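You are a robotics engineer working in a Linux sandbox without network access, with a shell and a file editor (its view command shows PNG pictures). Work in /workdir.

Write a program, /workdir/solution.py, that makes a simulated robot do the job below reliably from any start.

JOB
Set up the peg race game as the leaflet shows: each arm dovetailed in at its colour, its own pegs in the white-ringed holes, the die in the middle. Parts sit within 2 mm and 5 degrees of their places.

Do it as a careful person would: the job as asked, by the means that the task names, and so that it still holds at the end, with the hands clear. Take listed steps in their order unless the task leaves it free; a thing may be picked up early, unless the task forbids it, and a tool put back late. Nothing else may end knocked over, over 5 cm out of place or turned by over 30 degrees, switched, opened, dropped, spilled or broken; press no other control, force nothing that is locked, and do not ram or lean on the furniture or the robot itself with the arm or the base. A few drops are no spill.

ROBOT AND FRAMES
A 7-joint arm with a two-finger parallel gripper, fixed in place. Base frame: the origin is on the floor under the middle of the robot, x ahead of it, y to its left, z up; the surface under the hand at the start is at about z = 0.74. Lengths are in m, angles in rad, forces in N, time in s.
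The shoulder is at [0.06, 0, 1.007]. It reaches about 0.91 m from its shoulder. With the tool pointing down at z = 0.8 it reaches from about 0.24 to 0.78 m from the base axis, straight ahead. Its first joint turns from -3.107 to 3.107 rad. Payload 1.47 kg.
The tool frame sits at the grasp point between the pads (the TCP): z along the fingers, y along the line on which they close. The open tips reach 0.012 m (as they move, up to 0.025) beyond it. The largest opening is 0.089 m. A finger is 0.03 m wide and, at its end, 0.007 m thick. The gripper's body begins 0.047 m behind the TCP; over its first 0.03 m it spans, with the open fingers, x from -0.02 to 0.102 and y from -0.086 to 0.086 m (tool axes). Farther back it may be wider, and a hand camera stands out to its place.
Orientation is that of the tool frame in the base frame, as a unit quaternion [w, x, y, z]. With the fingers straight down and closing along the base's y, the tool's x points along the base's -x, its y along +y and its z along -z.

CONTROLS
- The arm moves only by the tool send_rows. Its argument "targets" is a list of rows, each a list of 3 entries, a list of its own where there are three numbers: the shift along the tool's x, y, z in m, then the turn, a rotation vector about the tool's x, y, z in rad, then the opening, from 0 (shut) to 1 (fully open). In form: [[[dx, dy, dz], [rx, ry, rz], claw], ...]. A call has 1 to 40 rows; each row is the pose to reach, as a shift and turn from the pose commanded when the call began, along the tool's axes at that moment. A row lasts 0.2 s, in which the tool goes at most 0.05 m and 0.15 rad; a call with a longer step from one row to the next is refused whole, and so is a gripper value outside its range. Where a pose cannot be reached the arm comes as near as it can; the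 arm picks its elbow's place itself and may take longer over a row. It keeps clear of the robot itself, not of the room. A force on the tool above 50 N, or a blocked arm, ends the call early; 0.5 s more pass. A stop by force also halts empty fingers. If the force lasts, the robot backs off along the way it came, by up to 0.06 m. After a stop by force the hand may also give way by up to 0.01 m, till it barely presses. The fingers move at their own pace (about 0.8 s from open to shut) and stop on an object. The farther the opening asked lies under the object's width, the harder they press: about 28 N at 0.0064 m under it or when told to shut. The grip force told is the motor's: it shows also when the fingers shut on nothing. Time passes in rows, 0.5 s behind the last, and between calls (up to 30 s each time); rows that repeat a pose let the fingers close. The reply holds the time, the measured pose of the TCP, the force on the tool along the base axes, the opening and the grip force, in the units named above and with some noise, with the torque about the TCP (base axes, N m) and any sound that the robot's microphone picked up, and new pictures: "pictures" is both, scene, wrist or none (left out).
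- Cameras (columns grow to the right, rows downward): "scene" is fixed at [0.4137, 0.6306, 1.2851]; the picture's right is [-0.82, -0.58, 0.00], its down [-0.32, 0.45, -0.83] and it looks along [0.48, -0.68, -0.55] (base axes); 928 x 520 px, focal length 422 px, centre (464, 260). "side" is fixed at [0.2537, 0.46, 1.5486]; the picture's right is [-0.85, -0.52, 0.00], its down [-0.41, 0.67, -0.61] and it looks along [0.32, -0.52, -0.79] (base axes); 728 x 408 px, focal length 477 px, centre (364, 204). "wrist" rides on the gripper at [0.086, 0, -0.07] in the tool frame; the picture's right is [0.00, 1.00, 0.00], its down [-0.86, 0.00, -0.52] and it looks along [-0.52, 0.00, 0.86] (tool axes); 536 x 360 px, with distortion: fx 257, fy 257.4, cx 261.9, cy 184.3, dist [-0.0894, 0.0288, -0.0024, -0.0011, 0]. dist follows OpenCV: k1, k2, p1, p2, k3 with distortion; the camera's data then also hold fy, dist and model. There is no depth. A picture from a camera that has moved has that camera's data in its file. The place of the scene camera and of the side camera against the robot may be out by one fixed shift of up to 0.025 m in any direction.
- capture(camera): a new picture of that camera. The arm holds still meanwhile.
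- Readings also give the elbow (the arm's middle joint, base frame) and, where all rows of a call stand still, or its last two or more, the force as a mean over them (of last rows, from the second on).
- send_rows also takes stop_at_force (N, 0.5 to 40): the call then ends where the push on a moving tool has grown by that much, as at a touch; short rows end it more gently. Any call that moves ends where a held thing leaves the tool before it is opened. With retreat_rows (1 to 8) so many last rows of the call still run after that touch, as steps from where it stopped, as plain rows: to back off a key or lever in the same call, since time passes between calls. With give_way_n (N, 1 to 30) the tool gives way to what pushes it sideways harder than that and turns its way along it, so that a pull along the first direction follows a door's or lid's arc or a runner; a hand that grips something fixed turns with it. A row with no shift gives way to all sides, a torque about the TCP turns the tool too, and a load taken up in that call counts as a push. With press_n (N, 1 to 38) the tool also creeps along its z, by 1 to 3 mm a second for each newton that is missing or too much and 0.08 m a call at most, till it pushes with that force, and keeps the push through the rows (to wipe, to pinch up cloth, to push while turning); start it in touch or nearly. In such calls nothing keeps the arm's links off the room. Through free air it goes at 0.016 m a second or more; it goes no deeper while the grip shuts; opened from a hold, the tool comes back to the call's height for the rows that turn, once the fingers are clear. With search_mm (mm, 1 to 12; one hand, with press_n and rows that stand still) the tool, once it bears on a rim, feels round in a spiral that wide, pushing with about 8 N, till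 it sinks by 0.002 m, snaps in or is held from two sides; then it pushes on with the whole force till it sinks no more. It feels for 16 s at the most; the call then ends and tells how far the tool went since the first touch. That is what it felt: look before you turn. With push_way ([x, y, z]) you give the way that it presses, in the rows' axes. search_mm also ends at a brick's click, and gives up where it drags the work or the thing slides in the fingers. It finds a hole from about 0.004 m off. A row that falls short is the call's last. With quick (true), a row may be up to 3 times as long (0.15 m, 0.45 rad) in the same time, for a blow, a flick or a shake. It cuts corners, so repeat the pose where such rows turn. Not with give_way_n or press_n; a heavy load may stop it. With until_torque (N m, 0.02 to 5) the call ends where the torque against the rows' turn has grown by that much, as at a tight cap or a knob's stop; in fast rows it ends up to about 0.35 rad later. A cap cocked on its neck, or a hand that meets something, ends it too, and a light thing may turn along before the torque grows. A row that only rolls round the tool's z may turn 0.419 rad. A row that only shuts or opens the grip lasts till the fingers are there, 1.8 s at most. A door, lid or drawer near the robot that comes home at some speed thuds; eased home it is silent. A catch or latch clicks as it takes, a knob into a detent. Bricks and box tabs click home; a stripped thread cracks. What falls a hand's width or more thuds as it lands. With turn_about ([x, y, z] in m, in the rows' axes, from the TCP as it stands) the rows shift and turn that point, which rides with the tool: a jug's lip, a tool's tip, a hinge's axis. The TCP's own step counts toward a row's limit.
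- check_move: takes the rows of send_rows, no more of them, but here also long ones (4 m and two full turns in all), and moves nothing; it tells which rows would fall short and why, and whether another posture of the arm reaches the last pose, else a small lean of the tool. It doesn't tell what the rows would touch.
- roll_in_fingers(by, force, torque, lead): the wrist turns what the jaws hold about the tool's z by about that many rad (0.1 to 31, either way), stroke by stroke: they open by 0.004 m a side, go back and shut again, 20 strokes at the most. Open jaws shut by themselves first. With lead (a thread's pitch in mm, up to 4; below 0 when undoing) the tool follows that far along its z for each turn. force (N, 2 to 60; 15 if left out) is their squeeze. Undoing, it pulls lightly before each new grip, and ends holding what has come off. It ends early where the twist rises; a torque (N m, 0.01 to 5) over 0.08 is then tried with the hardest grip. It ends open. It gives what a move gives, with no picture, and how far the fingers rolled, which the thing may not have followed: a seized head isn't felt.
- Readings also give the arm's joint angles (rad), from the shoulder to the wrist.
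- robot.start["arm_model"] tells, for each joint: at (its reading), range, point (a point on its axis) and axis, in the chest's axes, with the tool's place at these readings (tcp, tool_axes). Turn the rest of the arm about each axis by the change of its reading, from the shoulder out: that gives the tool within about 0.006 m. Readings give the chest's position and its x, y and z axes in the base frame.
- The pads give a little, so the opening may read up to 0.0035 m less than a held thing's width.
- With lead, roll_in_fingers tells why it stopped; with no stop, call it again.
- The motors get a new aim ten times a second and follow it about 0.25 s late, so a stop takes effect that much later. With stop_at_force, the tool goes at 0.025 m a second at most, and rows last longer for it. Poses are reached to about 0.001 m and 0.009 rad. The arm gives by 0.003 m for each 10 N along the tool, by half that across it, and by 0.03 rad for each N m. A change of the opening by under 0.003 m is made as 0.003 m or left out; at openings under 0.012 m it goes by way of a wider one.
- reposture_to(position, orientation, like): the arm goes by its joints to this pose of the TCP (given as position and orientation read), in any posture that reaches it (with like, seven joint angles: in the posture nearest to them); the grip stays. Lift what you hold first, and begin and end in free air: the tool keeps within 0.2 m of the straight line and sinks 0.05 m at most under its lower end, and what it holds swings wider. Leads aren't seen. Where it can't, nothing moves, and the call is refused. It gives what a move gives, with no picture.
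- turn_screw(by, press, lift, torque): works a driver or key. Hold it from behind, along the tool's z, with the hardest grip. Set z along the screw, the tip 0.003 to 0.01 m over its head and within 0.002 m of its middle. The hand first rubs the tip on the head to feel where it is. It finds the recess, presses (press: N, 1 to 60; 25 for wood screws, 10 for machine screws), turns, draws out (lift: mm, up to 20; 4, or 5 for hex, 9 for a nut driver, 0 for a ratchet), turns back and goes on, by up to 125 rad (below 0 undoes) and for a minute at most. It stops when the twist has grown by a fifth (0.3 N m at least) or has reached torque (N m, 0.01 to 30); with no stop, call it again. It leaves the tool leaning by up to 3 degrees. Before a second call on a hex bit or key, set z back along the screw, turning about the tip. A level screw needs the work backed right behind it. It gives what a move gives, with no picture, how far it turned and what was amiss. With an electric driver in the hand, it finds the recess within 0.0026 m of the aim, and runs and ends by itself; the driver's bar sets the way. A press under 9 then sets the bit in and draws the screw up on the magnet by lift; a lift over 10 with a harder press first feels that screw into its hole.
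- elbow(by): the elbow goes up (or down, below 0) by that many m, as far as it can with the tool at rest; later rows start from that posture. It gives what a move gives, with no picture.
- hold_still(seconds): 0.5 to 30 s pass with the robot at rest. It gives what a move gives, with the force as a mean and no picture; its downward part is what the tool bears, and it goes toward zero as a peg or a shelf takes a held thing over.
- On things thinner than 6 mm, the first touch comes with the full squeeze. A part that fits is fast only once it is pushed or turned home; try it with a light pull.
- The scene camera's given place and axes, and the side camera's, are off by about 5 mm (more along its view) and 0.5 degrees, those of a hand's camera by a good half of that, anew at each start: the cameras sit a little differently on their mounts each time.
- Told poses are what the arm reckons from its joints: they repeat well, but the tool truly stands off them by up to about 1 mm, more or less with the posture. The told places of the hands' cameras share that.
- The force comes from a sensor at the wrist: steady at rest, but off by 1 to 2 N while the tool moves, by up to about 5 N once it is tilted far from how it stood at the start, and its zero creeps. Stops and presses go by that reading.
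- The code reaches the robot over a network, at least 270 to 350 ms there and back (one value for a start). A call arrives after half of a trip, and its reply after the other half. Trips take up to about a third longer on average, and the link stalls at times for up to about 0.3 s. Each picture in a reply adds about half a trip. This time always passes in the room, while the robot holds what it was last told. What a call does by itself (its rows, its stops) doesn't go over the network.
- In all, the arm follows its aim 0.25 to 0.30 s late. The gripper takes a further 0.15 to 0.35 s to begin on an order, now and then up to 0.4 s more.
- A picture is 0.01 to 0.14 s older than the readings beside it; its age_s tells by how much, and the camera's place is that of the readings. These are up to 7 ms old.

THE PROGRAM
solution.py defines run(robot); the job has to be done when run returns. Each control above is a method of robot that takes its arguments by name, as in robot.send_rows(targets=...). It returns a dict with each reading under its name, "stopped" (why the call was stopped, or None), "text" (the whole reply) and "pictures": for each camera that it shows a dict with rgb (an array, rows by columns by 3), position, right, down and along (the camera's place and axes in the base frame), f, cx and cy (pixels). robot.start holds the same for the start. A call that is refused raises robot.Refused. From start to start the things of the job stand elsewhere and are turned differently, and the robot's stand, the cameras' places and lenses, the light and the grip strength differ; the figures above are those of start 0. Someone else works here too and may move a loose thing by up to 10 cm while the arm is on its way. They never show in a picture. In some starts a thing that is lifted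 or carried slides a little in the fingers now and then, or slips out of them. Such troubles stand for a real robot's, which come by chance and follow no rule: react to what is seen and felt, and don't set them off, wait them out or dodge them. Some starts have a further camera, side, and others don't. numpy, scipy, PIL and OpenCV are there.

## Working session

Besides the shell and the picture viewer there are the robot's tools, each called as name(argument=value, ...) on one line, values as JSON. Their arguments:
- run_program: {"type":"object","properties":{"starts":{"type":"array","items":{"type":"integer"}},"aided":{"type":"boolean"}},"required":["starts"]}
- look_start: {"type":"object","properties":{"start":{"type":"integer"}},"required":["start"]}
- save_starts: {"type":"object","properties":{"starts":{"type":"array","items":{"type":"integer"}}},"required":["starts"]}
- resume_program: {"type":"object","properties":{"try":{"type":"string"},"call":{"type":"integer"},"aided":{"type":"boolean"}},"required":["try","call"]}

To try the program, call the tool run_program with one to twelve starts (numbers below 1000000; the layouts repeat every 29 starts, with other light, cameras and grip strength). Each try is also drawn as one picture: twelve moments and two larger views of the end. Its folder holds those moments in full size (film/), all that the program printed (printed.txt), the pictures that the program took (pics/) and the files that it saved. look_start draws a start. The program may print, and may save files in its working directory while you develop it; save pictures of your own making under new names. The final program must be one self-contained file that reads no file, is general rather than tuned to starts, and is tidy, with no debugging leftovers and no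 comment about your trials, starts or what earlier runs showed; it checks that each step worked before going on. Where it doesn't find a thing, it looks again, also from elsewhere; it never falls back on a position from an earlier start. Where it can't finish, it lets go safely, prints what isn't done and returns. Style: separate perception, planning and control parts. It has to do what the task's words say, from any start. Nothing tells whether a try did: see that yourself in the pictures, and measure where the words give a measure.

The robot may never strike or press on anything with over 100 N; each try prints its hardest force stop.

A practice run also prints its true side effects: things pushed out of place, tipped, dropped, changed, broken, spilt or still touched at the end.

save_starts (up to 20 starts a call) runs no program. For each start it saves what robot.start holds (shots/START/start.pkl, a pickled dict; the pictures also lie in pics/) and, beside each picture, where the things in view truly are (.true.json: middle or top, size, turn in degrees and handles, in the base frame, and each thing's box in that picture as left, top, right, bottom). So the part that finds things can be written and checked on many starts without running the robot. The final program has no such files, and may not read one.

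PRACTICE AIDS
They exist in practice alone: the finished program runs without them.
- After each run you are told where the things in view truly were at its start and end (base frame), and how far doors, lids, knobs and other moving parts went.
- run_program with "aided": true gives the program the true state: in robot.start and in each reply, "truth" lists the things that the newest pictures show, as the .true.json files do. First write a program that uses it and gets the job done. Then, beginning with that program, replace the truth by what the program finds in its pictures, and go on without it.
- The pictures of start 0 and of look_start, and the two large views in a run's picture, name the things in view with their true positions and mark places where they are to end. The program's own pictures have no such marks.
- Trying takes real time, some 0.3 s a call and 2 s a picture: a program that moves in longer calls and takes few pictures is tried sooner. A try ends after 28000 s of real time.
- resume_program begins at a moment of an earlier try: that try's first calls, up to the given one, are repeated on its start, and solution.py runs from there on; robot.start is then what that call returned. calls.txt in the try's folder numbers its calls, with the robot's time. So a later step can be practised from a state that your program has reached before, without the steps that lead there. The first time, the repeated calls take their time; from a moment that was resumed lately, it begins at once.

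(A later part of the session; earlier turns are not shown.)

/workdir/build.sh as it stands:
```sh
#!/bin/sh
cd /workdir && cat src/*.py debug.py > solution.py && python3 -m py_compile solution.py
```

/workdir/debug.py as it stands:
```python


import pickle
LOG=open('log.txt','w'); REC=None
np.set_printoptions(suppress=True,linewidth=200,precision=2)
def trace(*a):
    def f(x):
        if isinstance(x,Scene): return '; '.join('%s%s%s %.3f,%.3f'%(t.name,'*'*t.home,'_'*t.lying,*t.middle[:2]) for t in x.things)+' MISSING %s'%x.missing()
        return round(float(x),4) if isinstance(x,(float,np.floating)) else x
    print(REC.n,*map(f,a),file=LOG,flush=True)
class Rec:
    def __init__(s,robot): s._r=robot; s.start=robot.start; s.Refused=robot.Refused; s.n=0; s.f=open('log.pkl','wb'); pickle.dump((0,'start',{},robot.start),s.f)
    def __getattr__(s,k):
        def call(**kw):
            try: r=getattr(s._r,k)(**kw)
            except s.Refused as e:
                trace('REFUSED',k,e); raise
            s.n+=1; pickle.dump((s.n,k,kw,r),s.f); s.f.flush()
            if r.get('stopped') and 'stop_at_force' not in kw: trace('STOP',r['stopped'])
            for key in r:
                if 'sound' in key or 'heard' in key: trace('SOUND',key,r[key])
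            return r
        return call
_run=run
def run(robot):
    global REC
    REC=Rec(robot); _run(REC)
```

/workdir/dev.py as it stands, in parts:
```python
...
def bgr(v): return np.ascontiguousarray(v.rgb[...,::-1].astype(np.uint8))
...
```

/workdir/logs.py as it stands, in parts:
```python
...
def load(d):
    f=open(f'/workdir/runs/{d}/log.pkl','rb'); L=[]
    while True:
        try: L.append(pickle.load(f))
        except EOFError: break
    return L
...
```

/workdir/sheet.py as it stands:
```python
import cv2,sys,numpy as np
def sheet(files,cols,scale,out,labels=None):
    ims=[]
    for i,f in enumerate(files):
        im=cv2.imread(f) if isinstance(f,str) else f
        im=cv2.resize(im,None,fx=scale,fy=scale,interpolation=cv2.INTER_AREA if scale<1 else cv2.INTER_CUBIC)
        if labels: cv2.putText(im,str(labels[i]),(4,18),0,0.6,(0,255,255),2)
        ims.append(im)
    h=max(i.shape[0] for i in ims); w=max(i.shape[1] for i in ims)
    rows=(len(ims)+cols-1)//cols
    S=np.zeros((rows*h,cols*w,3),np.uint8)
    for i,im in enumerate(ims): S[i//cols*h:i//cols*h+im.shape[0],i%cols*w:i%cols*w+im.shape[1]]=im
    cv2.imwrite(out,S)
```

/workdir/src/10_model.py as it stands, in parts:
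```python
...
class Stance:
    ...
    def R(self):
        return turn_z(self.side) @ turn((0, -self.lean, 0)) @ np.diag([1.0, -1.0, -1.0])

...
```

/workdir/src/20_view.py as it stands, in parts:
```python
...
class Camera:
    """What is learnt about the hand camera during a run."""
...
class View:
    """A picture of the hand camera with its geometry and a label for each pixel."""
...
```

```bash
cd /workdir && cat src/60_task.py; cat dev.py logs.py t_plan.py
```

```text
# =============================================================================
# The task
# =============================================================================

SURVEY_STEP = 0.42
DEPTH = {"arm": THICK, "peg": STEM_LENGTH, "die": POCKET_DEPTH}
LEAD = {"hub": (0, 0, -THICK), "arm": (-0.008, 0, -THICK), "peg": (0, 0, 0), "die": (0, 0, -2 * DIE_HALF)}
PROBES = (0.0, 0.0, 0.0022, -0.0022, 0.0044, -0.0044, 0.0066, -0.0066)


class Setback(Exception):
    """A step did not work, or the table is not as it was last seen."""


def overview(bearing, far=False):
    return Stance(toward(bearing) * (0.58 if far else 0.37) + UP, bearing, 0.72 if far else 0.22)


class Job:
    def __init__(self, robot):
        self.camera = Camera()
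        self.hand = Hand(robot, self.camera)
        self.scene = None
        self.held = None            # the thing in the fingers, with its pose in the tool frame
        self.fresh = False          # nothing has been done since the last survey
        self.tries = Counter()

    # ----- Looking -----------------------------------------------------------

    def look(self, *path):
        view = self.hand.look(*path)
        self.check_hold()
        if view is None:
            raise Setback("the arm did not get to where it was to look")
        if self.scene:
            view.screen_by(self.scene.leaflet)
        return view

    def rise(self):
        """Draws the hand up and in, and gives the arm its easy posture."""
        hand = self.hand
        bearing = float(np.clip(heading(hand.stance.p), -1.6, 1.6))
        if self.scene:
            above = hand.stance.at_height(max(hand.stance.p[2], 0.92))
            above = above.shifted(-toward(heading(above.p)) * max(0.0, np.hypot(*above.p[:2]) - 0.58))
            hand.move(cruising(hand.stance, hand.opening), above)
        hand.unwind(overview(bearing))

    def sweep(self, shift):
        """Pictures of the whole table: a near ring out to the table's ends, and back along a far one."""
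        self.hand.set_opening(0.012)
        self.rise()
        start = heading(self.hand.stance.p) + shift
        views, bearings = [], []
        for sign in (-1, 1):
            bearing = start + (sign > 0) * SURVEY_STEP
            while abs(bearing) < 1.9:
                views.append(self.look(*arc(self.hand.stance, overview(bearing))))
                bearings.append(bearing)
                if self.camera.table_tint is None:
                    self.camera.table_tint = views[0].tint
                if np.mean(views[-1].labels[:views[-1].height // 2] == BARE) < 0.4 and len(views) > 1:
                    break
                bearing += sign * SURVEY_STEP
        for bearing in sorted(bearings, reverse=True)[1:]:
            views.append(self.look(*arc(self.hand.stance, overview(bearing + SURVEY_STEP / 2, far=True))))
        return views

    def survey(self):
        """Finds everything anew, with a second round from other places if something is missing."""
        known = self.scene
        views = self.sweep(0.0)
        self.scene = Scene(views, known and known.leaflet)
        if not known:
            views += self.calibrate(views)
            self.scene = Scene(views)
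        if self.scene.missing():
            self.scene = Scene(views + self.sweep(SURVEY_STEP / 2), self.scene.leaflet)
        self.fresh = True
        trace("scene", self.scene)

    def calibrate(self, views):
        """Looks at one part from three sides to learn how the camera sits on the hand."""
        parts = [thing for thing in self.scene.flats if thing.kind != "block" and thing.pose.tilt < 0.02]
        close = []
        if parts:
            middle = min(parts, key=lambda thing: abs(np.hypot(*thing.middle[:2]) - 0.5)).middle
            for winding, lean in ((2.0, 0.35), (0.0, 0.45), (-2.0, 0.0)):
                way = self.way_to(facing(middle, heading(middle) + winding, lean))
                if way and self.hand.reaches(way):
                    close.append(self.look(*way))
            calibrate(self.camera, parts, views + close)
        trace("mount", self.camera.mount * 1000, len(close))
        return close

    def locate(self, thing, view):
        """Finds a thing near where it should be in a close picture."""
        found = refind(thing, view, self.scene)
        trace("locate", thing.name, found and (found.pose.p - thing.pose.p) * 1000, found and found.score)
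        if found is None:
            raise Setback(f"the {thing.name} is not where it was")
        self.scene.update(thing, found.pose)
        if not self.fresh and self.scene.strangers(view, thing.middle):
            raise Setback(f"something new lies near the {thing.name}")

    # ----- Moving ------------------------------------------------------------

    @property
    def carried(self):
        return [self.held.hull] if self.held else []

    def way_to(self, stance, start=None):
        room = Room(self.scene, without=[self.held.origin] if self.held else [])
        return route(room, start or self.hand.stance, stance, max(self.hand.opening, 0.03), self.carried)

    def travel(self, stance):
        way = self.way_to(stance)
        if way is None:
            raise Setback("there is no free way")
        return way

    def go(self, *path, **options):
        arrived = self.hand.move(*path, **options)
        self.check_hold()
        if not arrived:
            raise Setback(f"the arm was stopped: {self.hand.reply['stopped']}")

    def check_hold(self):
        if self.held and self.hand.opening < WIDTH[self.held.kind] - 0.006:
            name, self.held = self.held.name, None
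            raise Setback(f"the {name} slipped out of the fingers")

    def viewpoint(self, thing, stance, carried=()):
        """From where to look at a thing before going to a stance at it."""
        return facing(thing.middle, stance.side, float(np.clip(stance.lean, -0.1, 0.6)), carried)

    def choose(self, thing, goals, fitted):
        """The best move that the arm can follow all the way; after a failure, the next best."""
        options = moves(self.scene, thing, spins(thing, goals) if fitted else goals, fitted)
        skip = 3 * self.tries[thing.name, fitted] % max(len(options), 1)
        room = Room(self.scene, without=[thing])
        for move in (options[skip:] + options[:skip])[:14]:
            take, put = move.grasp.stance(thing.pose), move.grasp.stance(move.goal)
            opening, carried = move.grasp.opening, [move.grasp.tool.local(HULLS[thing.kind])]
            stops = [self.hand.stance, self.viewpoint(thing, take), take, put]
            legs = [route(room, a, b, opening, carried if a is take else ()) for a, b in zip(stops, stops[1:])]
            if all(legs) and self.hand.reaches(sum(legs, [])):
                trace("move", thing.name, fitted, "take", take.winding, take.lean, "put", put.winding, put.lean, move.grasp.opening, options.index(move), len(options))
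                return move
        trace("no move", thing.name, fitted, len(options))
        return None

    # ----- Handling ----------------------------------------------------------

    def pick(self, move):
        hand, thing, grasp = self.hand, move.thing, move.grasp
        hand.set_opening(grasp.opening)
        self.locate(thing, self.look(*self.travel(self.viewpoint(thing, grasp.stance(thing.pose)))))
        stance = grasp.stance(thing.pose, hand.stance.side)
        way = self.travel(stance)
        self.go(*way[:-1], stance.raised(min(0.035, way[-2].p[2] - stance.p[2])))
        self.go(stance, touch=5)
        self.fresh = False
        width = hand.grip(0.0)
        trace("grip", thing.name, width, (hand.measured.p - stance.p) * 1000)
        if width < 0.006:
            raise Setback(f"the fingers missed the {thing.name}")
        self.held = Held.of(thing, hand.measured)
        if abs(width - WIDTH[thing.kind]) > 0.004:
            self.held = None
            raise Setback(f"the {thing.name} sits askew in the fingers")
        self.go(stance.raised(0.02), speed=0.05)

    def stance_for(self, goal, side=None):
        """The stance that brings the held thing to a pose."""
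        rough = Stance.near(goal @ self.held.pose.inverse, side)
        lead = LEAD[self.held.kind]
        return rough.shifted(goal(lead) - rough.frame(self.held.pose(lead)))

    def sight(self, about, stance):
        """Looks at the goal past the held thing, and at how the fingers have that thing."""
        view = self.look(*self.travel(clear_view(self.scene, about, stance, self.held)))
        self.held.refit(view)
        view.hide(view.tool(self.held.hull))
        return view

    def release(self):
        thing = self.held.origin
        thing.pose, self.held = self.hand.measured @ self.held.pose, None
        self.hand.grip(WIDTH[thing.kind] + 0.007)
        self.go(self.hand.stance.raised(0.03), speed=0.08)

    def set_down(self, goal):
        """Puts the held thing on the bare table."""
        thing = self.held.origin
        view = self.sight(goal.p, self.stance_for(goal))
        if self.scene.strangers(view, goal.p) and self.tries["strangers"] < 3:
            self.tries["strangers"] += 1
            raise Setback(f"something lies where the {thing.name} was to go")
        stance = self.stance_for(goal, self.hand.stance.side)
        self.go(*self.travel(stance)[:-1], stance.raised(0.03))
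        self.hand.move(stance.raised(-0.002), touch=3)
        self.check_hold()
        self.release()
        thing.pose = goal
        self.locate(thing, self.look(*self.travel(self.viewpoint(thing, stance))))

    def insert(self, goal):
        """Lowers the held thing into the game. On a rim it backs off, looks again and feels to either side."""
        hand, held = self.hand, self.held
        receiver, depth = self.scene.receiver(held), DEPTH[held.kind]
        place = receiver.pose.inverse @ goal

        def height_left():
            return (hand.measured(held.pose(LEAD[held.kind])) - goal(LEAD[held.kind]))[2]

        for attempt, probe in enumerate(PROBES):
            if attempt < 2 or held.kind != "peg" or attempt == 4:
                self.locate(receiver, self.sight(receiver.middle, self.stance_for(goal, None)))
            goal = receiver.pose @ place
            seat = self.stance_for(goal, hand.stance.side)
            seat = seat.shifted(toward(seat.side) * probe * (1 if held.kind == "peg" else 0.4))
            entry = seat.raised(depth + 0.002)
            if np.linalg.norm(hand.stance.p - entry.p) > 0.02:
                self.go(*self.travel(entry)[:-1], entry.raised(0.008))
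            hand.settle(entry, held.pose(LEAD[held.kind]))
            self.check_hold()
            trace("entry", (hand.measured(held.pose(LEAD[held.kind])) - goal(LEAD[held.kind])) * 1000)
            stop = insertion_stop(seat.raised(-0.004), held.kind).p[2]
            hand.move(hand.stance.at_height(max(stop, seat.p[2] + depth - 0.005)), speed=0.01, touch=3.5)
            self.check_hold()
            trace("lead-in", held.name, attempt, "depth", (depth - height_left()) * 1000, hand.reply["stopped"] is not None)
            if height_left() < depth - 0.0018:
                hand.move(hand.stance.at_height(stop), speed=0.02, touch=9)
                trace("seat", height_left() * 1000, hand.reply["contact_force"], hand.reply["stopped"] is not None)
                if height_left() < depth - 0.004:
                    thing = held.origin
                    self.release()
                    thing.pose = goal
                    self.examine([thing], [self.look(*self.travel(self.viewpoint(receiver, seat)))])
                    return
            self.go(hand.stance.at_height(entry.p[2] + 0.004), speed=0.03)
        raise Setback(f"the {held.name} did not go in")

    def examine(self, things, views):
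        """Checks in close pictures that parts sit in their places."""
        for thing in things:
            found = seated(thing, views, self.scene)
            trace("examine", thing.name, found and found.home, found and (found.pose.p - thing.pose.p) * 1000, found and found.score)
            if found is None:
                raise Setback(f"the {thing.name} is not in its place")
            thing.pose, thing.home = found.pose, found.home

    def let_go(self):
        """Lays down whatever is still in the fingers, on a free spot if it can, and opens them."""
        hand = self.hand
        if self.held:
            try:
                self.go(cruising(hand.stance, hand.opening, self.carried))
                stances = [self.stance_for(spot) for spot in free_spots(self.scene, self.held.origin)]
                if self.held.kind == "peg":
                    lean = float(np.clip(hand.stance.lean, 0.0, 0.6))
                    stances = [replace(stance, lean=lean, side=heading(stance.p) + 1.0) for stance in stances]
                self.go(*self.travel(min(stances, key=strain))[:-1])
            except Setback:
                pass
        if self.held:
            floor = lowest(hand.stance, hand.opening, self.carried) - TABLE
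            hand.move(hand.stance.raised(-floor), touch=3)
        if self.held or hand.claw == 0:
            hand.grip(hand.opening + 0.01)
        self.held = None

    # ----- The leaflet's steps -----------------------------------------------

    def carry(self, thing, goals, fitted):
        """Takes a thing to one of the goals. Tells whether there was a way to."""
        if self.tries[thing.name, fitted] >= 8:
            return False
        if max(abs(self.hand.joints[[2, 4]])) > 1.0:
            self.rise()
        move = self.choose(thing, goals, fitted)
        if move is None:
            return False
        self.tries[thing.name, fitted] += 1
        self.pick(move)
        (self.insert if fitted else self.set_down)(move.goal)
        if thing.home:
            self.tries[thing.name, fitted] = 0
        return True

    def make_room(self):
        """Step 1: the hub has to lie where all four arms can go round it."""
        hub = self.scene.hub
        if not self.scene.loose("arm") or site_ratings(self.scene, hub.pose.p[None], np.array([hub.pose.yaw]))[0] > 0:
            return False
        site = best_site(self.scene)
        return bool(site) and self.carry(hub, [site @ Frame(R=turn_z(k * np.pi / 2)) for k in range(4)], False)

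    def fit_one(self, kind):
        """Steps 2 to 4: one more arm, peg or the die. What can't go in from where it lies is laid better first."""
        loose = [thing for thing in self.scene.loose(kind) if self.scene.places(thing)]
        loose.sort(key=lambda thing: (not thing.lying, np.hypot(*thing.middle[:2])))
        for thing in loose:
            if self.carry(thing, self.scene.places(thing), True):
                return True
            if thing.lying and self.carry(thing, free_spots(self.scene, thing), False):
                return True
        return any(self.carry(thing, free_spots(self.scene, thing), False) for thing in loose)

    def confirm(self):
        """Looks the game over from close by. Tells whether what was taken for done still is."""
        done = [thing for thing in self.scene.things if thing.home]
        middle = self.scene.hub.middle
        self.hand.set_opening(0.012)
        self.rise()
        views = []
        for winding in (1.2, 0.0, -1.2):
            stance = stance_with(middle, CAMERA_AT + 0.24 * np.array([-0.27, 0, 0.96]), heading(middle) + winding, 0.3)
            way = self.way_to(stance)
            if way and self.hand.reaches(way):
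                views.append(self.look(*way))
        if views:
            self.locate(self.scene.hub, views[0])
            self.examine(done, views)
        return all(thing.home for thing in done)

    def work(self):
        stale, setbacks = True, 0
        while setbacks < 14:
            try:
                if stale:
                    self.survey()
                    stale = False
                if self.scene.hub is None:
                    raise Setback("the hub is not to be seen")
                if not (self.make_room() or self.fit_one("arm") or self.fit_one("peg") or self.fit_one("die")):
                    if self.confirm():
                        if not self.scene.undone() or self.tries["rounds"] >= 2:
                            return
                        self.tries["rounds"] += 1
                        stale = True
            except Setback as setback:
                print(f"Looking again: {setback}.")
                trace("SETBACK", setback)
                self.let_go()
                stale, setbacks = True, setbacks + 1


def run(robot):
    job = Job(robot)
    try:
        job.work()
    except robot.Refused as refusal:
        print(f"The robot refused a move: {refusal}")
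    job.let_go()
    job.rise()
    undone = job.scene.undone() if job.scene else ["the table could not be surveyed"]
    print("Not done: " + "; ".join(undone) if undone else "The game is set up.")
import glob,pickle,sys
def source(upto='99'):
    return ''.join(open(f).read() for f in sorted(glob.glob('/workdir/src/*.py')) if f.split('/')[-1][:2]<=upto)
import types
S=types.ModuleType('S'); sys.modules['S']=S
exec(compile(source(),'solution','exec'),S.__dict__)
S.trace=lambda *a:None
globals().update({k:v for k,v in S.__dict__.items() if not k.startswith('__')})
from sheet import sheet
np.set_printoptions(suppress=True,linewidth=200,precision=4)
PAL=np.array([(255,0,255),(120,140,140),(60,160,230),(20,40,90),(255,255,255),(0,0,0),(70,70,70),(0,200,0),(255,0,0),(0,0,255),(0,255,255)],np.uint8)
def bgr(v): return np.ascontiguousarray(v.rgb[...,::-1].astype(np.uint8))
def crop(v,P,half=45,k=5,pts=(),pts2=()):
    c=np.round(v.project(P)).astype(int); im=cv2.copyMakeBorder(bgr(v),half,half,half,half,0)
    c=np.clip(c,0,[v.width-1,v.height-1])
    im=cv2.resize(im[c[1]:c[1]+2*half,c[0]:c[0]+2*half],None,fx=k,fy=k,interpolation=cv2.INTER_CUBIC)
    for q,col in((pts,(0,255,255)),(pts2,(255,0,255))):
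        for p in q: cv2.circle(im,tuple(np.round((p-c+half+0.5)*k-0.5).astype(int).tolist()),1,col,-1)
    return im
import pickle
def load(d):
    f=open(f'/workdir/runs/{d}/log.pkl','rb'); L=[]
    while True:
        try: L.append(pickle.load(f))
        except EOFError: break
    return L
def survey(d,S):
    L=load(d); cam=S.Camera(); vs=[]
    for n,k,kw,r in L[1:]:
        if r.get('pictures'):
            vs.append(S.View(r,cam))
            if cam.table_tint is None and n>=4: cam.table_tint=vs[-1].tint
    vs=[S.View(r,cam) for n,k,kw,r in L[1:] if r.get('pictures')]
    T={}
    for n,k,kw,r in L:
        for t in r.get('truth',[]): T[(t['name'],tuple(t['centre']))]=t
    return vs,list(T.values())
from dev import *
from logs import *
import time,sys
for d in sys.argv[1:]:
    vs,T=survey(d,S)
    sc=Scene(vs); calibrate(vs[0].camera,[sc.hub]+list(sc.arms.values()),vs); sc=Scene(vs)
    site=best_site(sc); print(d,site.p)
    def plan(t,goals,fitted):
        t0=time.time(); o=moves(sc,t,spins(t,goals) if fitted else goals,fitted)
        if not o: print('  ',t.name,'NONE',t.lying); return None
        m=o[0]; a,b=m.grasp.stance(t.pose),m.grasp.stance(m.goal)
        print('  ',t.name,'_'*t.lying,'r %.2f n=%d take w %.1f l %.2f put w %.1f l %.2f r %.2f open %.3f %.1fs'%(np.hypot(*t.middle[:2]),len(o),a.winding,a.lean,b.winding,b.lean,np.hypot(*b.p[:2]),m.grasp.opening,time.time()-t0))
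        t.pose=m.goal; t.home=fitted; return m
    plan(sc.hub,[site@Frame(R=turn_z(k*np.pi/2)) for k in range(4)],False)
    for k in('arm','peg','die'):
        for t in sorted(sc.loose(k),key=lambda t:(not t.lying,np.hypot(*t.middle[:2]))):
            if not plan(t,sc.places(t),True):
                plan(t,free_spots(sc,t),False); plan(t,sc.places(t),True)
```

View /workdir/start0/pics/000_scene.png

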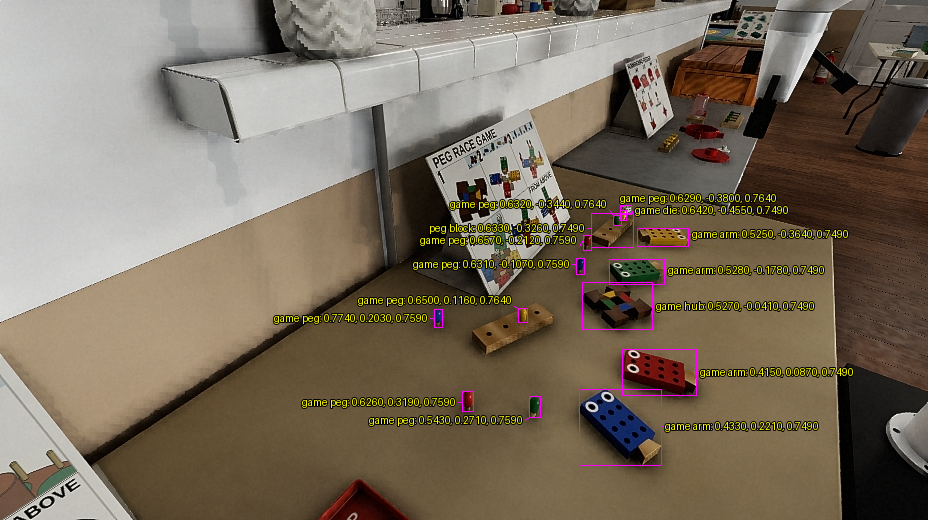

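```bash
cd /workdir && ./build.sh && echo ok && ls runs | tail -5
```

```text
ok
011_start34
011_start37
011_start38
011_start41
011_start48
```

run_program(starts=[0], aided=true)

```text
start 0: the program ran to its end; ended at 819 s after 319 calls; force stops 0; side effects: none; picture: runs/012_start0/film.png
truly, at the start (base frame, m): game hub middle [0.527, -0.041, 0.749], turned -29.0 degrees; game arm middle [0.415, 0.087, 0.749], turned -76.0 degrees; game arm middle [0.525, -0.364, 0.749], turned 123.0 degrees; game arm middle [0.528, -0.178, 0.749], turned -43.0 degrees; game arm middle [0.433, 0.221, 0.749], turned -112.0 degrees; game peg middle [0.543, 0.271, 0.759], turned 71.0 degrees; game peg middle [0.626, 0.319, 0.759], turned 120.0 degrees; game peg middle [0.65, 0.116, 0.764], turned -112.0 degrees; game peg middle [0.774, 0.203, 0.759], turned -136.0 degrees; game peg middle [0.657, -0.212, 0.759], turned -166.0 degrees; game peg middle [0.631, -0.107, 0.759], turned 139.0 degrees; game peg middle [0.632, -0.344, 0.764], turned -94.0 degrees; game peg middle [0.629, -0.38, 0.764], turned -94.0 degrees; game die middle [0.642, -0.455, 0.749], turned 57.0 degrees; peg block middle [0.633, -0.326, 0.749], turned -94.0 degrees
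truly, at the end (base frame, m): game hub middle [0.354, -0.268, 0.749], turned -9.0 degrees; game arm middle [0.34, -0.348, 0.749], turned 170.0 degrees; game arm middle [0.434, -0.28, 0.749], turned -99.0 degrees; game arm middle [0.367, -0.188, 0.749], turned -9.0 degrees; game arm middle [0.274, -0.254, 0.749], turned 80.0 degrees; game peg middle [0.543, 0.271, 0.759], turned 71.0 degrees; game peg middle [0.626, 0.319, 0.759], turned 120.0 degrees; game peg middle [0.65, 0.116, 0.764], turned -112.0 degrees; game peg middle [0.774, 0.203, 0.759], turned -136.0 degrees; game peg middle [0.657, -0.212, 0.759], turned -166.0 degrees; game peg middle [0.631, -0.107, 0.759], turned 139.0 degrees; game peg middle [0.632, -0.344, 0.764], turned -94.0 degrees; game peg middle [0.629, -0.38, 0.764], turned -94.0 degrees; game die middle [0.642, -0.455, 0.749], turned 57.0 degrees; peg block middle [0.633, -0.326, 0.749], turned -94.0 degrees
Looking again: the arm did not get to where it was to look.
Looking again: the arm did not get to where it was to look.
Looking again: the red arm is not in its place.
Looking again: the blue arm is not in its place.
Looking again: the fingers missed the green arm.
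Looking again: the arm did not get to where it was to look.
Looking again: the green arm is not in its place.
Looking again: the arm did not get to where it was to look.
Looking again: the yellow arm is not in its place.
Looking again: the yellow peg is not where it was.
Looking again: the yellow peg is not where it was.
Looking again: the yellow peg is not where it was.
Looking again: the yellow peg is not where it was.
Looking again: the yellow peg is not where it was.
Not done: green peg not in its place; green peg not in its place; blue peg not in its place; blue peg not in its place; red peg not in its place; red peg not in its place; yellow peg not in its place; yellow peg not in its place; die not in its place
```

```bash
cd /workdir && cut -c1-260 runs/012_start0/log.txt; ls runs/012_start0
```

```text
8 SETBACK the arm did not get to where it was to look
8 REFUSED reposture_to it found no way there; nothing moved
18 SETBACK the arm did not get to where it was to look
40 mount [-0.91 -0.27  2.77 -5.51 -1.76  0.52] 2
40 scene hub 0.527,-0.041; green arm 0.533,-0.172; blue arm 0.440,0.218; red arm 0.423,0.089; yellow arm 0.519,-0.368; block 0.657,0.133; block 0.632,-0.324; block 0.847,-0.380; green peg 0.543,0.271; green peg 0.632,-0.344; blue peg 0.773,0.202; blue peg 0.63
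41 move hub False take -0.4473 0.0 put 0.3715 0.0 0.0465 0 44
42 locate hub [-0.61 -0.05  0.  ] 1.0
45 grip hub 0.034 [-0.38 -0.09 -0.29]
47 held hub [ 2.05 -0.03 -1.1 ] 0.8492 46 0.9787
52 locate hub [-1.77 -0.56  0.  ] 1.0
53 move red arm True take 0.0422 0.0 put -0.9574 0.0 0.065 0 36
54 locate red arm [-0.22 -0.06  0.  ] 1.0
57 grip red arm 0.052 [-0.66 -0.28  0.41]
59 held red arm [-0.15  0.03  0.49] 0.3727 168 0.9767
59 locate hub [0.   0.17 0.  ] 1.0
61 entry [-0.35  0.01 20.51]
62 lead-in red arm 0 depth 5.2863 False
63 seat -0.3437 [-1.6, 2.0, 6.9] False
66 examine red arm None None None
66 SETBACK the red arm is not in its place
67 REFUSED reposture_to it found no way there; nothing moved
83 scene hub 0.354,-0.267; green arm 0.533,-0.172; blue arm 0.440,0.218; red arm* 0.339,-0.355; yellow arm 0.519,-0.368; block 0.657,0.132; block 0.637,-0.324; green peg 0.543,0.270; green peg 0.632,-0.344; blue peg 0.773,0.203; blue peg 0.631,-0.107; red peg 
85 move blue arm True take -0.865 0.0 put -2.5688 0.0 0.065 1 37
86 locate blue arm [-0.11 -0.22  0.  ] 1.0
89 grip blue arm 0.052 [ 0.22 -0.03 -0.19]
92 held blue arm [-0.68  0.2   0.03] 0.3145 167 0.9824
92 locate hub [-0.45 -0.17  0.  ] 1.0
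98 entry [ 0.27 -0.32 19.46]
99 lead-in blue arm 0 depth 4.842 False
100 seat -0.1484 [-0.1, 0.3, -0.2] True
103 examine blue arm None None None
103 SETBACK the blue arm is not in its place
120 scene hub 0.354,-0.267; green arm 0.533,-0.172; blue arm* 0.266,-0.252; red arm* 0.339,-0.355; yellow arm 0.519,-0.368; block 0.657,0.132; block 0.583,-0.350; block 0.633,-0.325; green peg 0.632,-0.344; green peg 0.543,0.271; blue peg 0.773,0.203; blue peg
121 move green arm True take 1.1665 0.0 put 1.8899 0.0 0.065 0 37
122 locate green arm [-0.64 -0.32  0.  ] 1.0
125 grip green arm 0.0 [-0.23 -0.03 -0.19]
125 SETBACK the fingers missed the green arm
137 SETBACK the arm did not get to where it was to look
155 scene hub 0.354,-0.267; green arm 0.561,-0.080; blue arm* 0.266,-0.252; red arm* 0.339,-0.355; yellow arm 0.519,-0.368; block 0.658,0.133; block 0.637,-0.326; green peg 0.542,0.270; green peg 0.632,-0.344; blue peg 0.631,-0.107; blue peg 0.773,0.203; red p
158 move green arm True take 0.9168 0.0 put 1.8196 0.0 0.065 3 36
159 locate green arm [-0.38 -0.09  0.  ] 1.0
162 grip green arm 0.052 [-0.09  0.15 -0.29]
164 held green arm [-0.55  0.12  1.41] 2.2126 156 1.0
164 locate hub [-0.84 -0.05  0.  ] 1.0
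166 entry [ 0.11 -0.   19.99]
167 lead-in green arm 0 depth 4.7066 False
168 seat 0.0981 [-0.3, 0.1, -0.7] True
171 examine green arm None None None
171 SETBACK the green arm is not in its place
182 SETBACK the arm did not get to where it was to look
200 scene hub 0.355,-0.268; green arm* 0.368,-0.180; blue arm* 0.266,-0.253; red arm* 0.340,-0.356; yellow arm 0.518,-0.369; block 0.656,0.132; block 0.637,-0.327; green peg 0.632,-0.345; green peg 0.543,0.270; blue peg 0.773,0.202; blue peg 0.631,-0.107; red 
203 move yellow arm True take -1.9659 0.0 put 0.4176 0.0 0.065 0 18
204 locate yellow arm [-0.63 -0.39  0.  ] 1.0
207 grip yellow arm 0.052 [-0.08  0.56  0.11]
210 held yellow arm [-0.16  0.16  0.5 ] 0.2023 169 0.9826
210 locate hub [-0.68 -0.13  0.  ] 1.0
212 entry [-0.   -0.13 20.24]
213 lead-in yellow arm 0 depth 5.4844 False
214 seat -0.36 [-0.3, 0.1, 0.0] True
217 examine yellow arm None None None
217 SETBACK the yellow arm is not in its place
232 scene hub 0.355,-0.268; green arm* 0.369,-0.180; blue arm* 0.266,-0.253; red arm* 0.340,-0.356; yellow arm* 0.443,-0.282; block 0.657,0.131; block 0.636,-0.325; green peg 0.543,0.270; green peg 0.632,-0.344; blue peg 0.774,0.202; blue peg 0.631,-0.107; red
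232 no move yellow peg True 0
233 move yellow peg False take -0.7605 0.3 put 0.7351 0.3 0.0436 0 20
234 locate yellow peg None None
234 SETBACK the yellow peg is not where it was
235 REFUSED reposture_to it found no way there; nothing moved
251 scene hub 0.355,-0.268; green arm* 0.369,-0.180; blue arm* 0.266,-0.253; red arm* 0.340,-0.356; yellow arm* 0.443,-0.282; block 0.658,0.134; block 0.631,-0.325; green peg 0.543,0.270; green peg 0.633,-0.344; blue peg 0.773,0.202; blue peg 0.631,-0.107; red
251 no move yellow peg True 0
252 move yellow peg False take -0.743 0.55 put -1.74 0.55 0.0436 3 20
253 locate yellow peg None None
253 SETBACK the yellow peg is not where it was
254 REFUSED reposture_to it found no way there; nothing moved
270 scene hub 0.355,-0.268; green arm* 0.369,-0.180; blue arm* 0.266,-0.253; red arm* 0.339,-0.356; yellow arm* 0.443,-0.282; block 0.658,0.132; block 0.636,-0.327; green peg 0.543,0.270; green peg 0.632,-0.344; blue peg 0.773,0.203; blue peg 0.631,-0.107; red
272 no move yellow peg True 0
273 move yellow peg False take -0.7566 0.3 put 0.7351 0.3 0.0376 6 22
274 locate yellow peg None None
274 SETBACK the yellow peg is not where it was
275 REFUSED reposture_to it found no way there; nothing moved
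291 scene hub 0.354,-0.268; green arm* 0.368,-0.180; blue arm* 0.266,-0.253; red arm* 0.339,-0.356; yellow arm* 0.442,-0.281; block 0.657,0.133; block 0.637,-0.326; green peg 0.632,-0.345; green peg 0.543,0.270; blue peg 0.773,0.202; blue peg 0.631,-0.108; red
292 move yellow peg True take 2.1194 -0.5 put 1.1489 1.0184 0.0276 0 14
294 locate yellow peg None None
294 SETBACK the yellow peg is not where it was
309 scene hub 0.355,-0.268; green arm* 0.368,-0.180; blue arm* 0.266,-0.253; red arm* 0.340,-0.356; yellow arm* 0.442,-0.282; block 0.657,0.133; block 0.638,-0.323; green peg 0.543,0.270; green peg 0.632,-0.344; blue peg 0.773,0.203; blue peg 0.631,-0.107; red
309 no move yellow peg True 0
310 move yellow peg False take 2.1304 -0.5 put -1.2446 -0.5 0.0276 9 76
312 locate yellow peg None None
312 SETBACK the yellow peg is not where it was
calls.txt
film
film.png
log.pkl
log.txt
pics
printed.txt
solution.py
```

```bash
cd /workdir && python3 - <<'E'
from logs import *
import numpy as np
np.set_printoptions(suppress=True,precision=3,linewidth=200)
L=load('012_start0')
for n,k,kw,r in L[:42]:
    print(n,k,len(kw.get('targets',[])),round(r['t'],1) if 't' in r else None,np.array(r.get('position',0)),np.array(r.get('joint angles',0)),r.get('stopped'), 'PIC' if r.get('pictures') else '')
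print(L[8][3]['text']); print(L[18][3]['text'])
E
grep scene runs/012_start0/log.txt | sed -n '1p;7p'
```

```text
0 start 0 0.0 [ 0.418 -0.296  1.056] [-0.71  -0.052  0.019  1.843  0.002  1.351  2.45 ] None PIC
1 reposture_to 0 3.8 [ 0.302 -0.213  1.   ] [-0.693 -0.724 -0.037  2.623 -0.003  1.021 -0.108] None 
2 send_rows 3 6.3 [ 0.302 -0.214  1.   ] [-0.693 -0.724 -0.037  2.623 -0.003  1.021 -0.106] None PIC
3 send_rows 6 8.5 [ 0.188 -0.318  1.   ] [-0.949 -0.654 -0.22   2.569 -0.134  0.998 -0.042] None PIC
4 send_rows 6 11.3 [ 0.042 -0.367  1.   ] [-1.415 -0.552 -0.197  2.508 -0.087  0.958 -0.101] None PIC
5 send_rows 17 16.4 [ 0.363 -0.072  1.   ] [-1.281 -1.115  0.719  2.585  0.784  1.395 -0.747] None PIC
6 send_rows 6 18.6 [0.361 0.082 1.   ] [-1.147 -1.449  0.792  2.534  1.011  1.74  -0.894] None PIC
7 send_rows 6 20.8 [0.296 0.222 1.   ] [-1.08  -1.824  0.696  2.466  1.22   2.185 -1.004] None PIC
8 send_rows 6 22.6 [0.215 0.298 1.   ] [-1.068 -2.018  0.525  2.41   1.353  2.492 -1.051] None PIC
9 send_rows 1 24.1 [0.217 0.3   1.   ] [-1.07  -2.014  0.531  2.405  1.36   2.491 -1.045] None 
10 send_rows 3 25.6 [0.217 0.3   1.   ] [-1.07  -2.014  0.531  2.405  1.36   2.491 -1.045] None PIC
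11 send_rows 6 27.8 [0.32  0.185 1.   ] [-1.087 -1.714  0.745  2.485  1.159  2.051 -0.984] None PIC
12 send_rows 6 30.0 [0.368 0.039 1.   ] [-1.422 -1.578  0.77   2.524  1.08   1.892 -0.995] None PIC
13 send_rows 6 32.2 [ 0.352 -0.115  1.   ] [-1.785 -1.415  0.794  2.532  1.012  1.728 -0.997] None PIC
14 send_rows 6 34.4 [ 0.275 -0.249  1.   ] [-2.162 -1.244  0.82   2.512  0.953  1.569 -0.97 ] None PIC
15 send_rows 6 36.8 [ 0.15  -0.339  1.001] [-2.539 -1.073  0.846  2.473  0.894  1.421 -0.92 ] None PIC
16 send_rows 6 39.2 [-0.001 -0.371  1.   ] [-2.714 -0.754  0.773  2.445  0.665  1.15  -0.705] None PIC
17 send_rows 24 45.0 [0.263 0.259 1.   ] [-1.056 -1.911  0.637  2.44   1.274  2.311 -1.028] None 
18 send_rows 8 46.3 [0.221 0.291 1.   ] [-1.047 -2.     0.548  2.424  1.328  2.449 -1.049] None PIC
19 reposture_to 0 51.5 [0.224 0.295 1.   ] [ 1.037 -0.66   0.038  2.585 -0.009  0.998  0.152] None 
20 send_rows 3 52.9 [0.224 0.295 1.   ] [ 1.037 -0.661  0.038  2.585 -0.007  1.     0.152] None PIC
21 send_rows 6 55.2 [0.325 0.178 1.   ] [ 0.747 -0.744 -0.117  2.63  -0.127  1.037  0.204] None PIC
22 send_rows 6 57.4 [0.368 0.03  1.   ] [ 0.461 -0.815 -0.293  2.646 -0.274  1.08   0.25 ] None PIC
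23 send_rows 6 59.6 [ 0.349 -0.122  1.   ] [ 0.169 -0.855 -0.463  2.621 -0.415  1.126  0.297] None PIC
24 send_rows 6 61.8 [ 0.268 -0.254  1.   ] [-0.094 -0.89  -0.632  2.573 -0.564  1.171  0.356] None PIC
25 send_rows 6 64.0 [ 0.142 -0.341  1.   ] [-0.351 -0.908 -0.777  2.503 -0.684  1.208  0.414] None PIC
26 send_rows 6 66.2 [-0.01 -0.37  1.  ] [-0.433 -1.101 -0.944  2.4   -0.93   1.41   0.592] None PIC
27 send_rows 24 72.2 [0.269 0.253 1.001] [ 1.154 -0.71  -0.208  2.599 -0.218  1.04   0.321] None 
28 send_rows 8 74.7 [0.084 0.36  1.   ] [ 1.511 -0.565  0.014  2.525 -0.04   0.963  0.204] None PIC
29 send_rows 8 77.3 [0.246 0.525 1.   ] [ 1.215 -0.08  -0.007  2.361 -0.321  0.147  0.375] None PIC
30 send_rows 10 80.3 [0.439 0.379 1.   ] [ 0.941 -0.15  -0.183  2.433 -0.354  0.143  0.367] None PIC
31 send_rows 10 83.3 [0.556 0.168 1.   ] [ 0.724 -0.204 -0.436  2.466 -0.436  0.157  0.377] None PIC
32 send_rows 10 86.3 [ 0.575 -0.074  1.   ] [ 0.463 -0.241 -0.656  2.473 -0.511  0.157  0.372] None PIC
33 send_rows 10 89.3 [ 0.495 -0.302  1.   ] [ 0.251 -0.257 -0.911  2.438 -0.539  0.166  0.328] None PIC
34 send_rows 10 92.4 [ 0.329 -0.477  1.   ] [ 0.065 -0.248 -1.166  2.374 -0.531  0.175  0.283] None PIC
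35 send_rows 10 95.4 [ 0.106 -0.571  1.   ] [-0.052 -0.227 -1.471  2.292 -0.49   0.178  0.237] None PIC
36 check_move 8 None 0 0 None 
37 check_move 9 None 0 0 None 
38 send_rows 31 105.6 [0.364 0.179 0.822] [ 0.309 -0.215  0.033  2.957 -0.817 -0.073  0.716] None PIC
39 check_move 4 None 0 0 None 
40 send_rows 20 111.0 [0.442 0.276 0.825] [ 0.489  0.218  0.138  2.22  -0.049  0.71   2.204] None PIC
41 check_move 11 None 0 0 None 
t: 22.6
position: [0.2154, 0.2985, 0.9997]
orientation: [-0.049, 0.885, 0.453, 0.096]
contact_force: [-0.1, -0.2, 0.1]
moment: [0.02, -0.02, 0.0]
opening: 0.0121
finger_force: 0.0
joint angles: [-1.068, -2.018, 0.525, 2.41, 1.353, 2.492, -1.051]
elbow: [-0.0539, 0.261, 0.9211]
out of reach, approached as far as the arm can: row 3 (row 3: the arm would meet the robot's body; short by 0.005 m and 0.017 rad)
joints allow a turn about the tool's z of: [4.014, 0.0]
chest position: [-0.0, -0.0, 1.0068]
chest axes: [[1.0, 0.0, 0.0], [0.0, 1.0, 0.0], [0.0, 0.0, 1.0]]
t: 46.3
position: [0.2214, 0.2907, 0.9999]
orientation: [-0.047, 0.89, 0.442, 0.1]
contact_force: [0.0, 0.0, -0.2]
moment: [0.0, 0.0, 0.0]
opening: 0.0121
finger_force: 0.0
joint angles: [-1.047, -2.0, 0.548, 2.424, 1.328, 2.449, -1.049]
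elbow: [-0.0589, 0.26, 0.926]
out of reach, approached as far as the arm can: row 2 (row 2: the arm would meet the robot's body; short by 0.02 m and 0.052 rad)
joints allow a turn about the tool's z of: [4.014, 0.0]
chest position: [-0.0, -0.0, 1.0068]
chest axes: [[1.0, 0.0, 0.0], [0.0, 1.0, 0.0], [0.0, 0.0, 1.0]]
40 scene hub 0.527,-0.041; green arm 0.533,-0.172; blue arm 0.440,0.218; red arm 0.423,0.089; yellow arm 0.519,-0.368; block 0.657,0.133; block 0.632,-0.324; block 0.847,-0.380; green peg 0.543,0.271; green peg 0.632,-0.344; blue peg 0.773,0.202; blue peg 0.631,-0.107; red peg 0.657,-0.212; red peg 0.626,0.319; yellow peg 0.649,0.115; yellow peg_ 0.628,-0.380; die 0.642,-0.455 MISSING []
251 scene hub 0.355,-0.268; green arm* 0.369,-0.180; blue arm* 0.266,-0.253; red arm* 0.340,-0.356; yellow arm* 0.443,-0.282; block 0.658,0.134; block 0.631,-0.325; green peg 0.543,0.270; green peg 0.633,-0.344; blue peg 0.773,0.202; blue peg 0.631,-0.107; red peg 0.657,-0.211; red peg 0.626,0.318; yellow peg 0.649,0.115; yellow peg_ 0.629,-0.379; die 0.643,-0.455 MISSING []
```

```bash
cd /workdir && cat > t_ex.py <<'E'
from dev import *
from logs import *
L=load('012_start0'); R={n:r for n,k,kw,r in L if k!='check_move'}
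cam=Camera(); cam.mount=np.array([-0.91,-0.27,2.77,-5.51,-1.76,0.52])/1000
cam.table_tint=View(R[2],cam).tint
ims=[bgr(View(R[n],cam)) for n in (47,59,66,103,171,217,234,294,38)]
sheet(ims,3,'v/a.png') if 0 else cv2.imwrite('v/a.png',np.vstack([np.hstack(ims[i:i+3]) for i in (0,3,6)]))
E
python3 t_ex.py; cat sheet.py
```

```text
import cv2,sys,numpy as np
def sheet(files,cols,scale,out,labels=None):
    ims=[]
    for i,f in enumerate(files):
        im=cv2.imread(f) if isinstance(f,str) else f
        im=cv2.resize(im,None,fx=scale,fy=scale,interpolation=cv2.INTER_AREA if scale<1 else cv2.INTER_CUBIC)
        if labels: cv2.putText(im,str(labels[i]),(4,18),0,0.6,(0,255,255),2)
        ims.append(im)
    h=max(i.shape[0] for i in ims); w=max(i.shape[1] for i in ims)
    rows=(len(ims)+cols-1)//cols
    S=np.zeros((rows*h,cols*w,3),np.uint8)
    for i,im in enumerate(ims): S[i//cols*h:i//cols*h+im.shape[0],i%cols*w:i%cols*w+im.shape[1]]=im
    cv2.imwrite(out,S)
```

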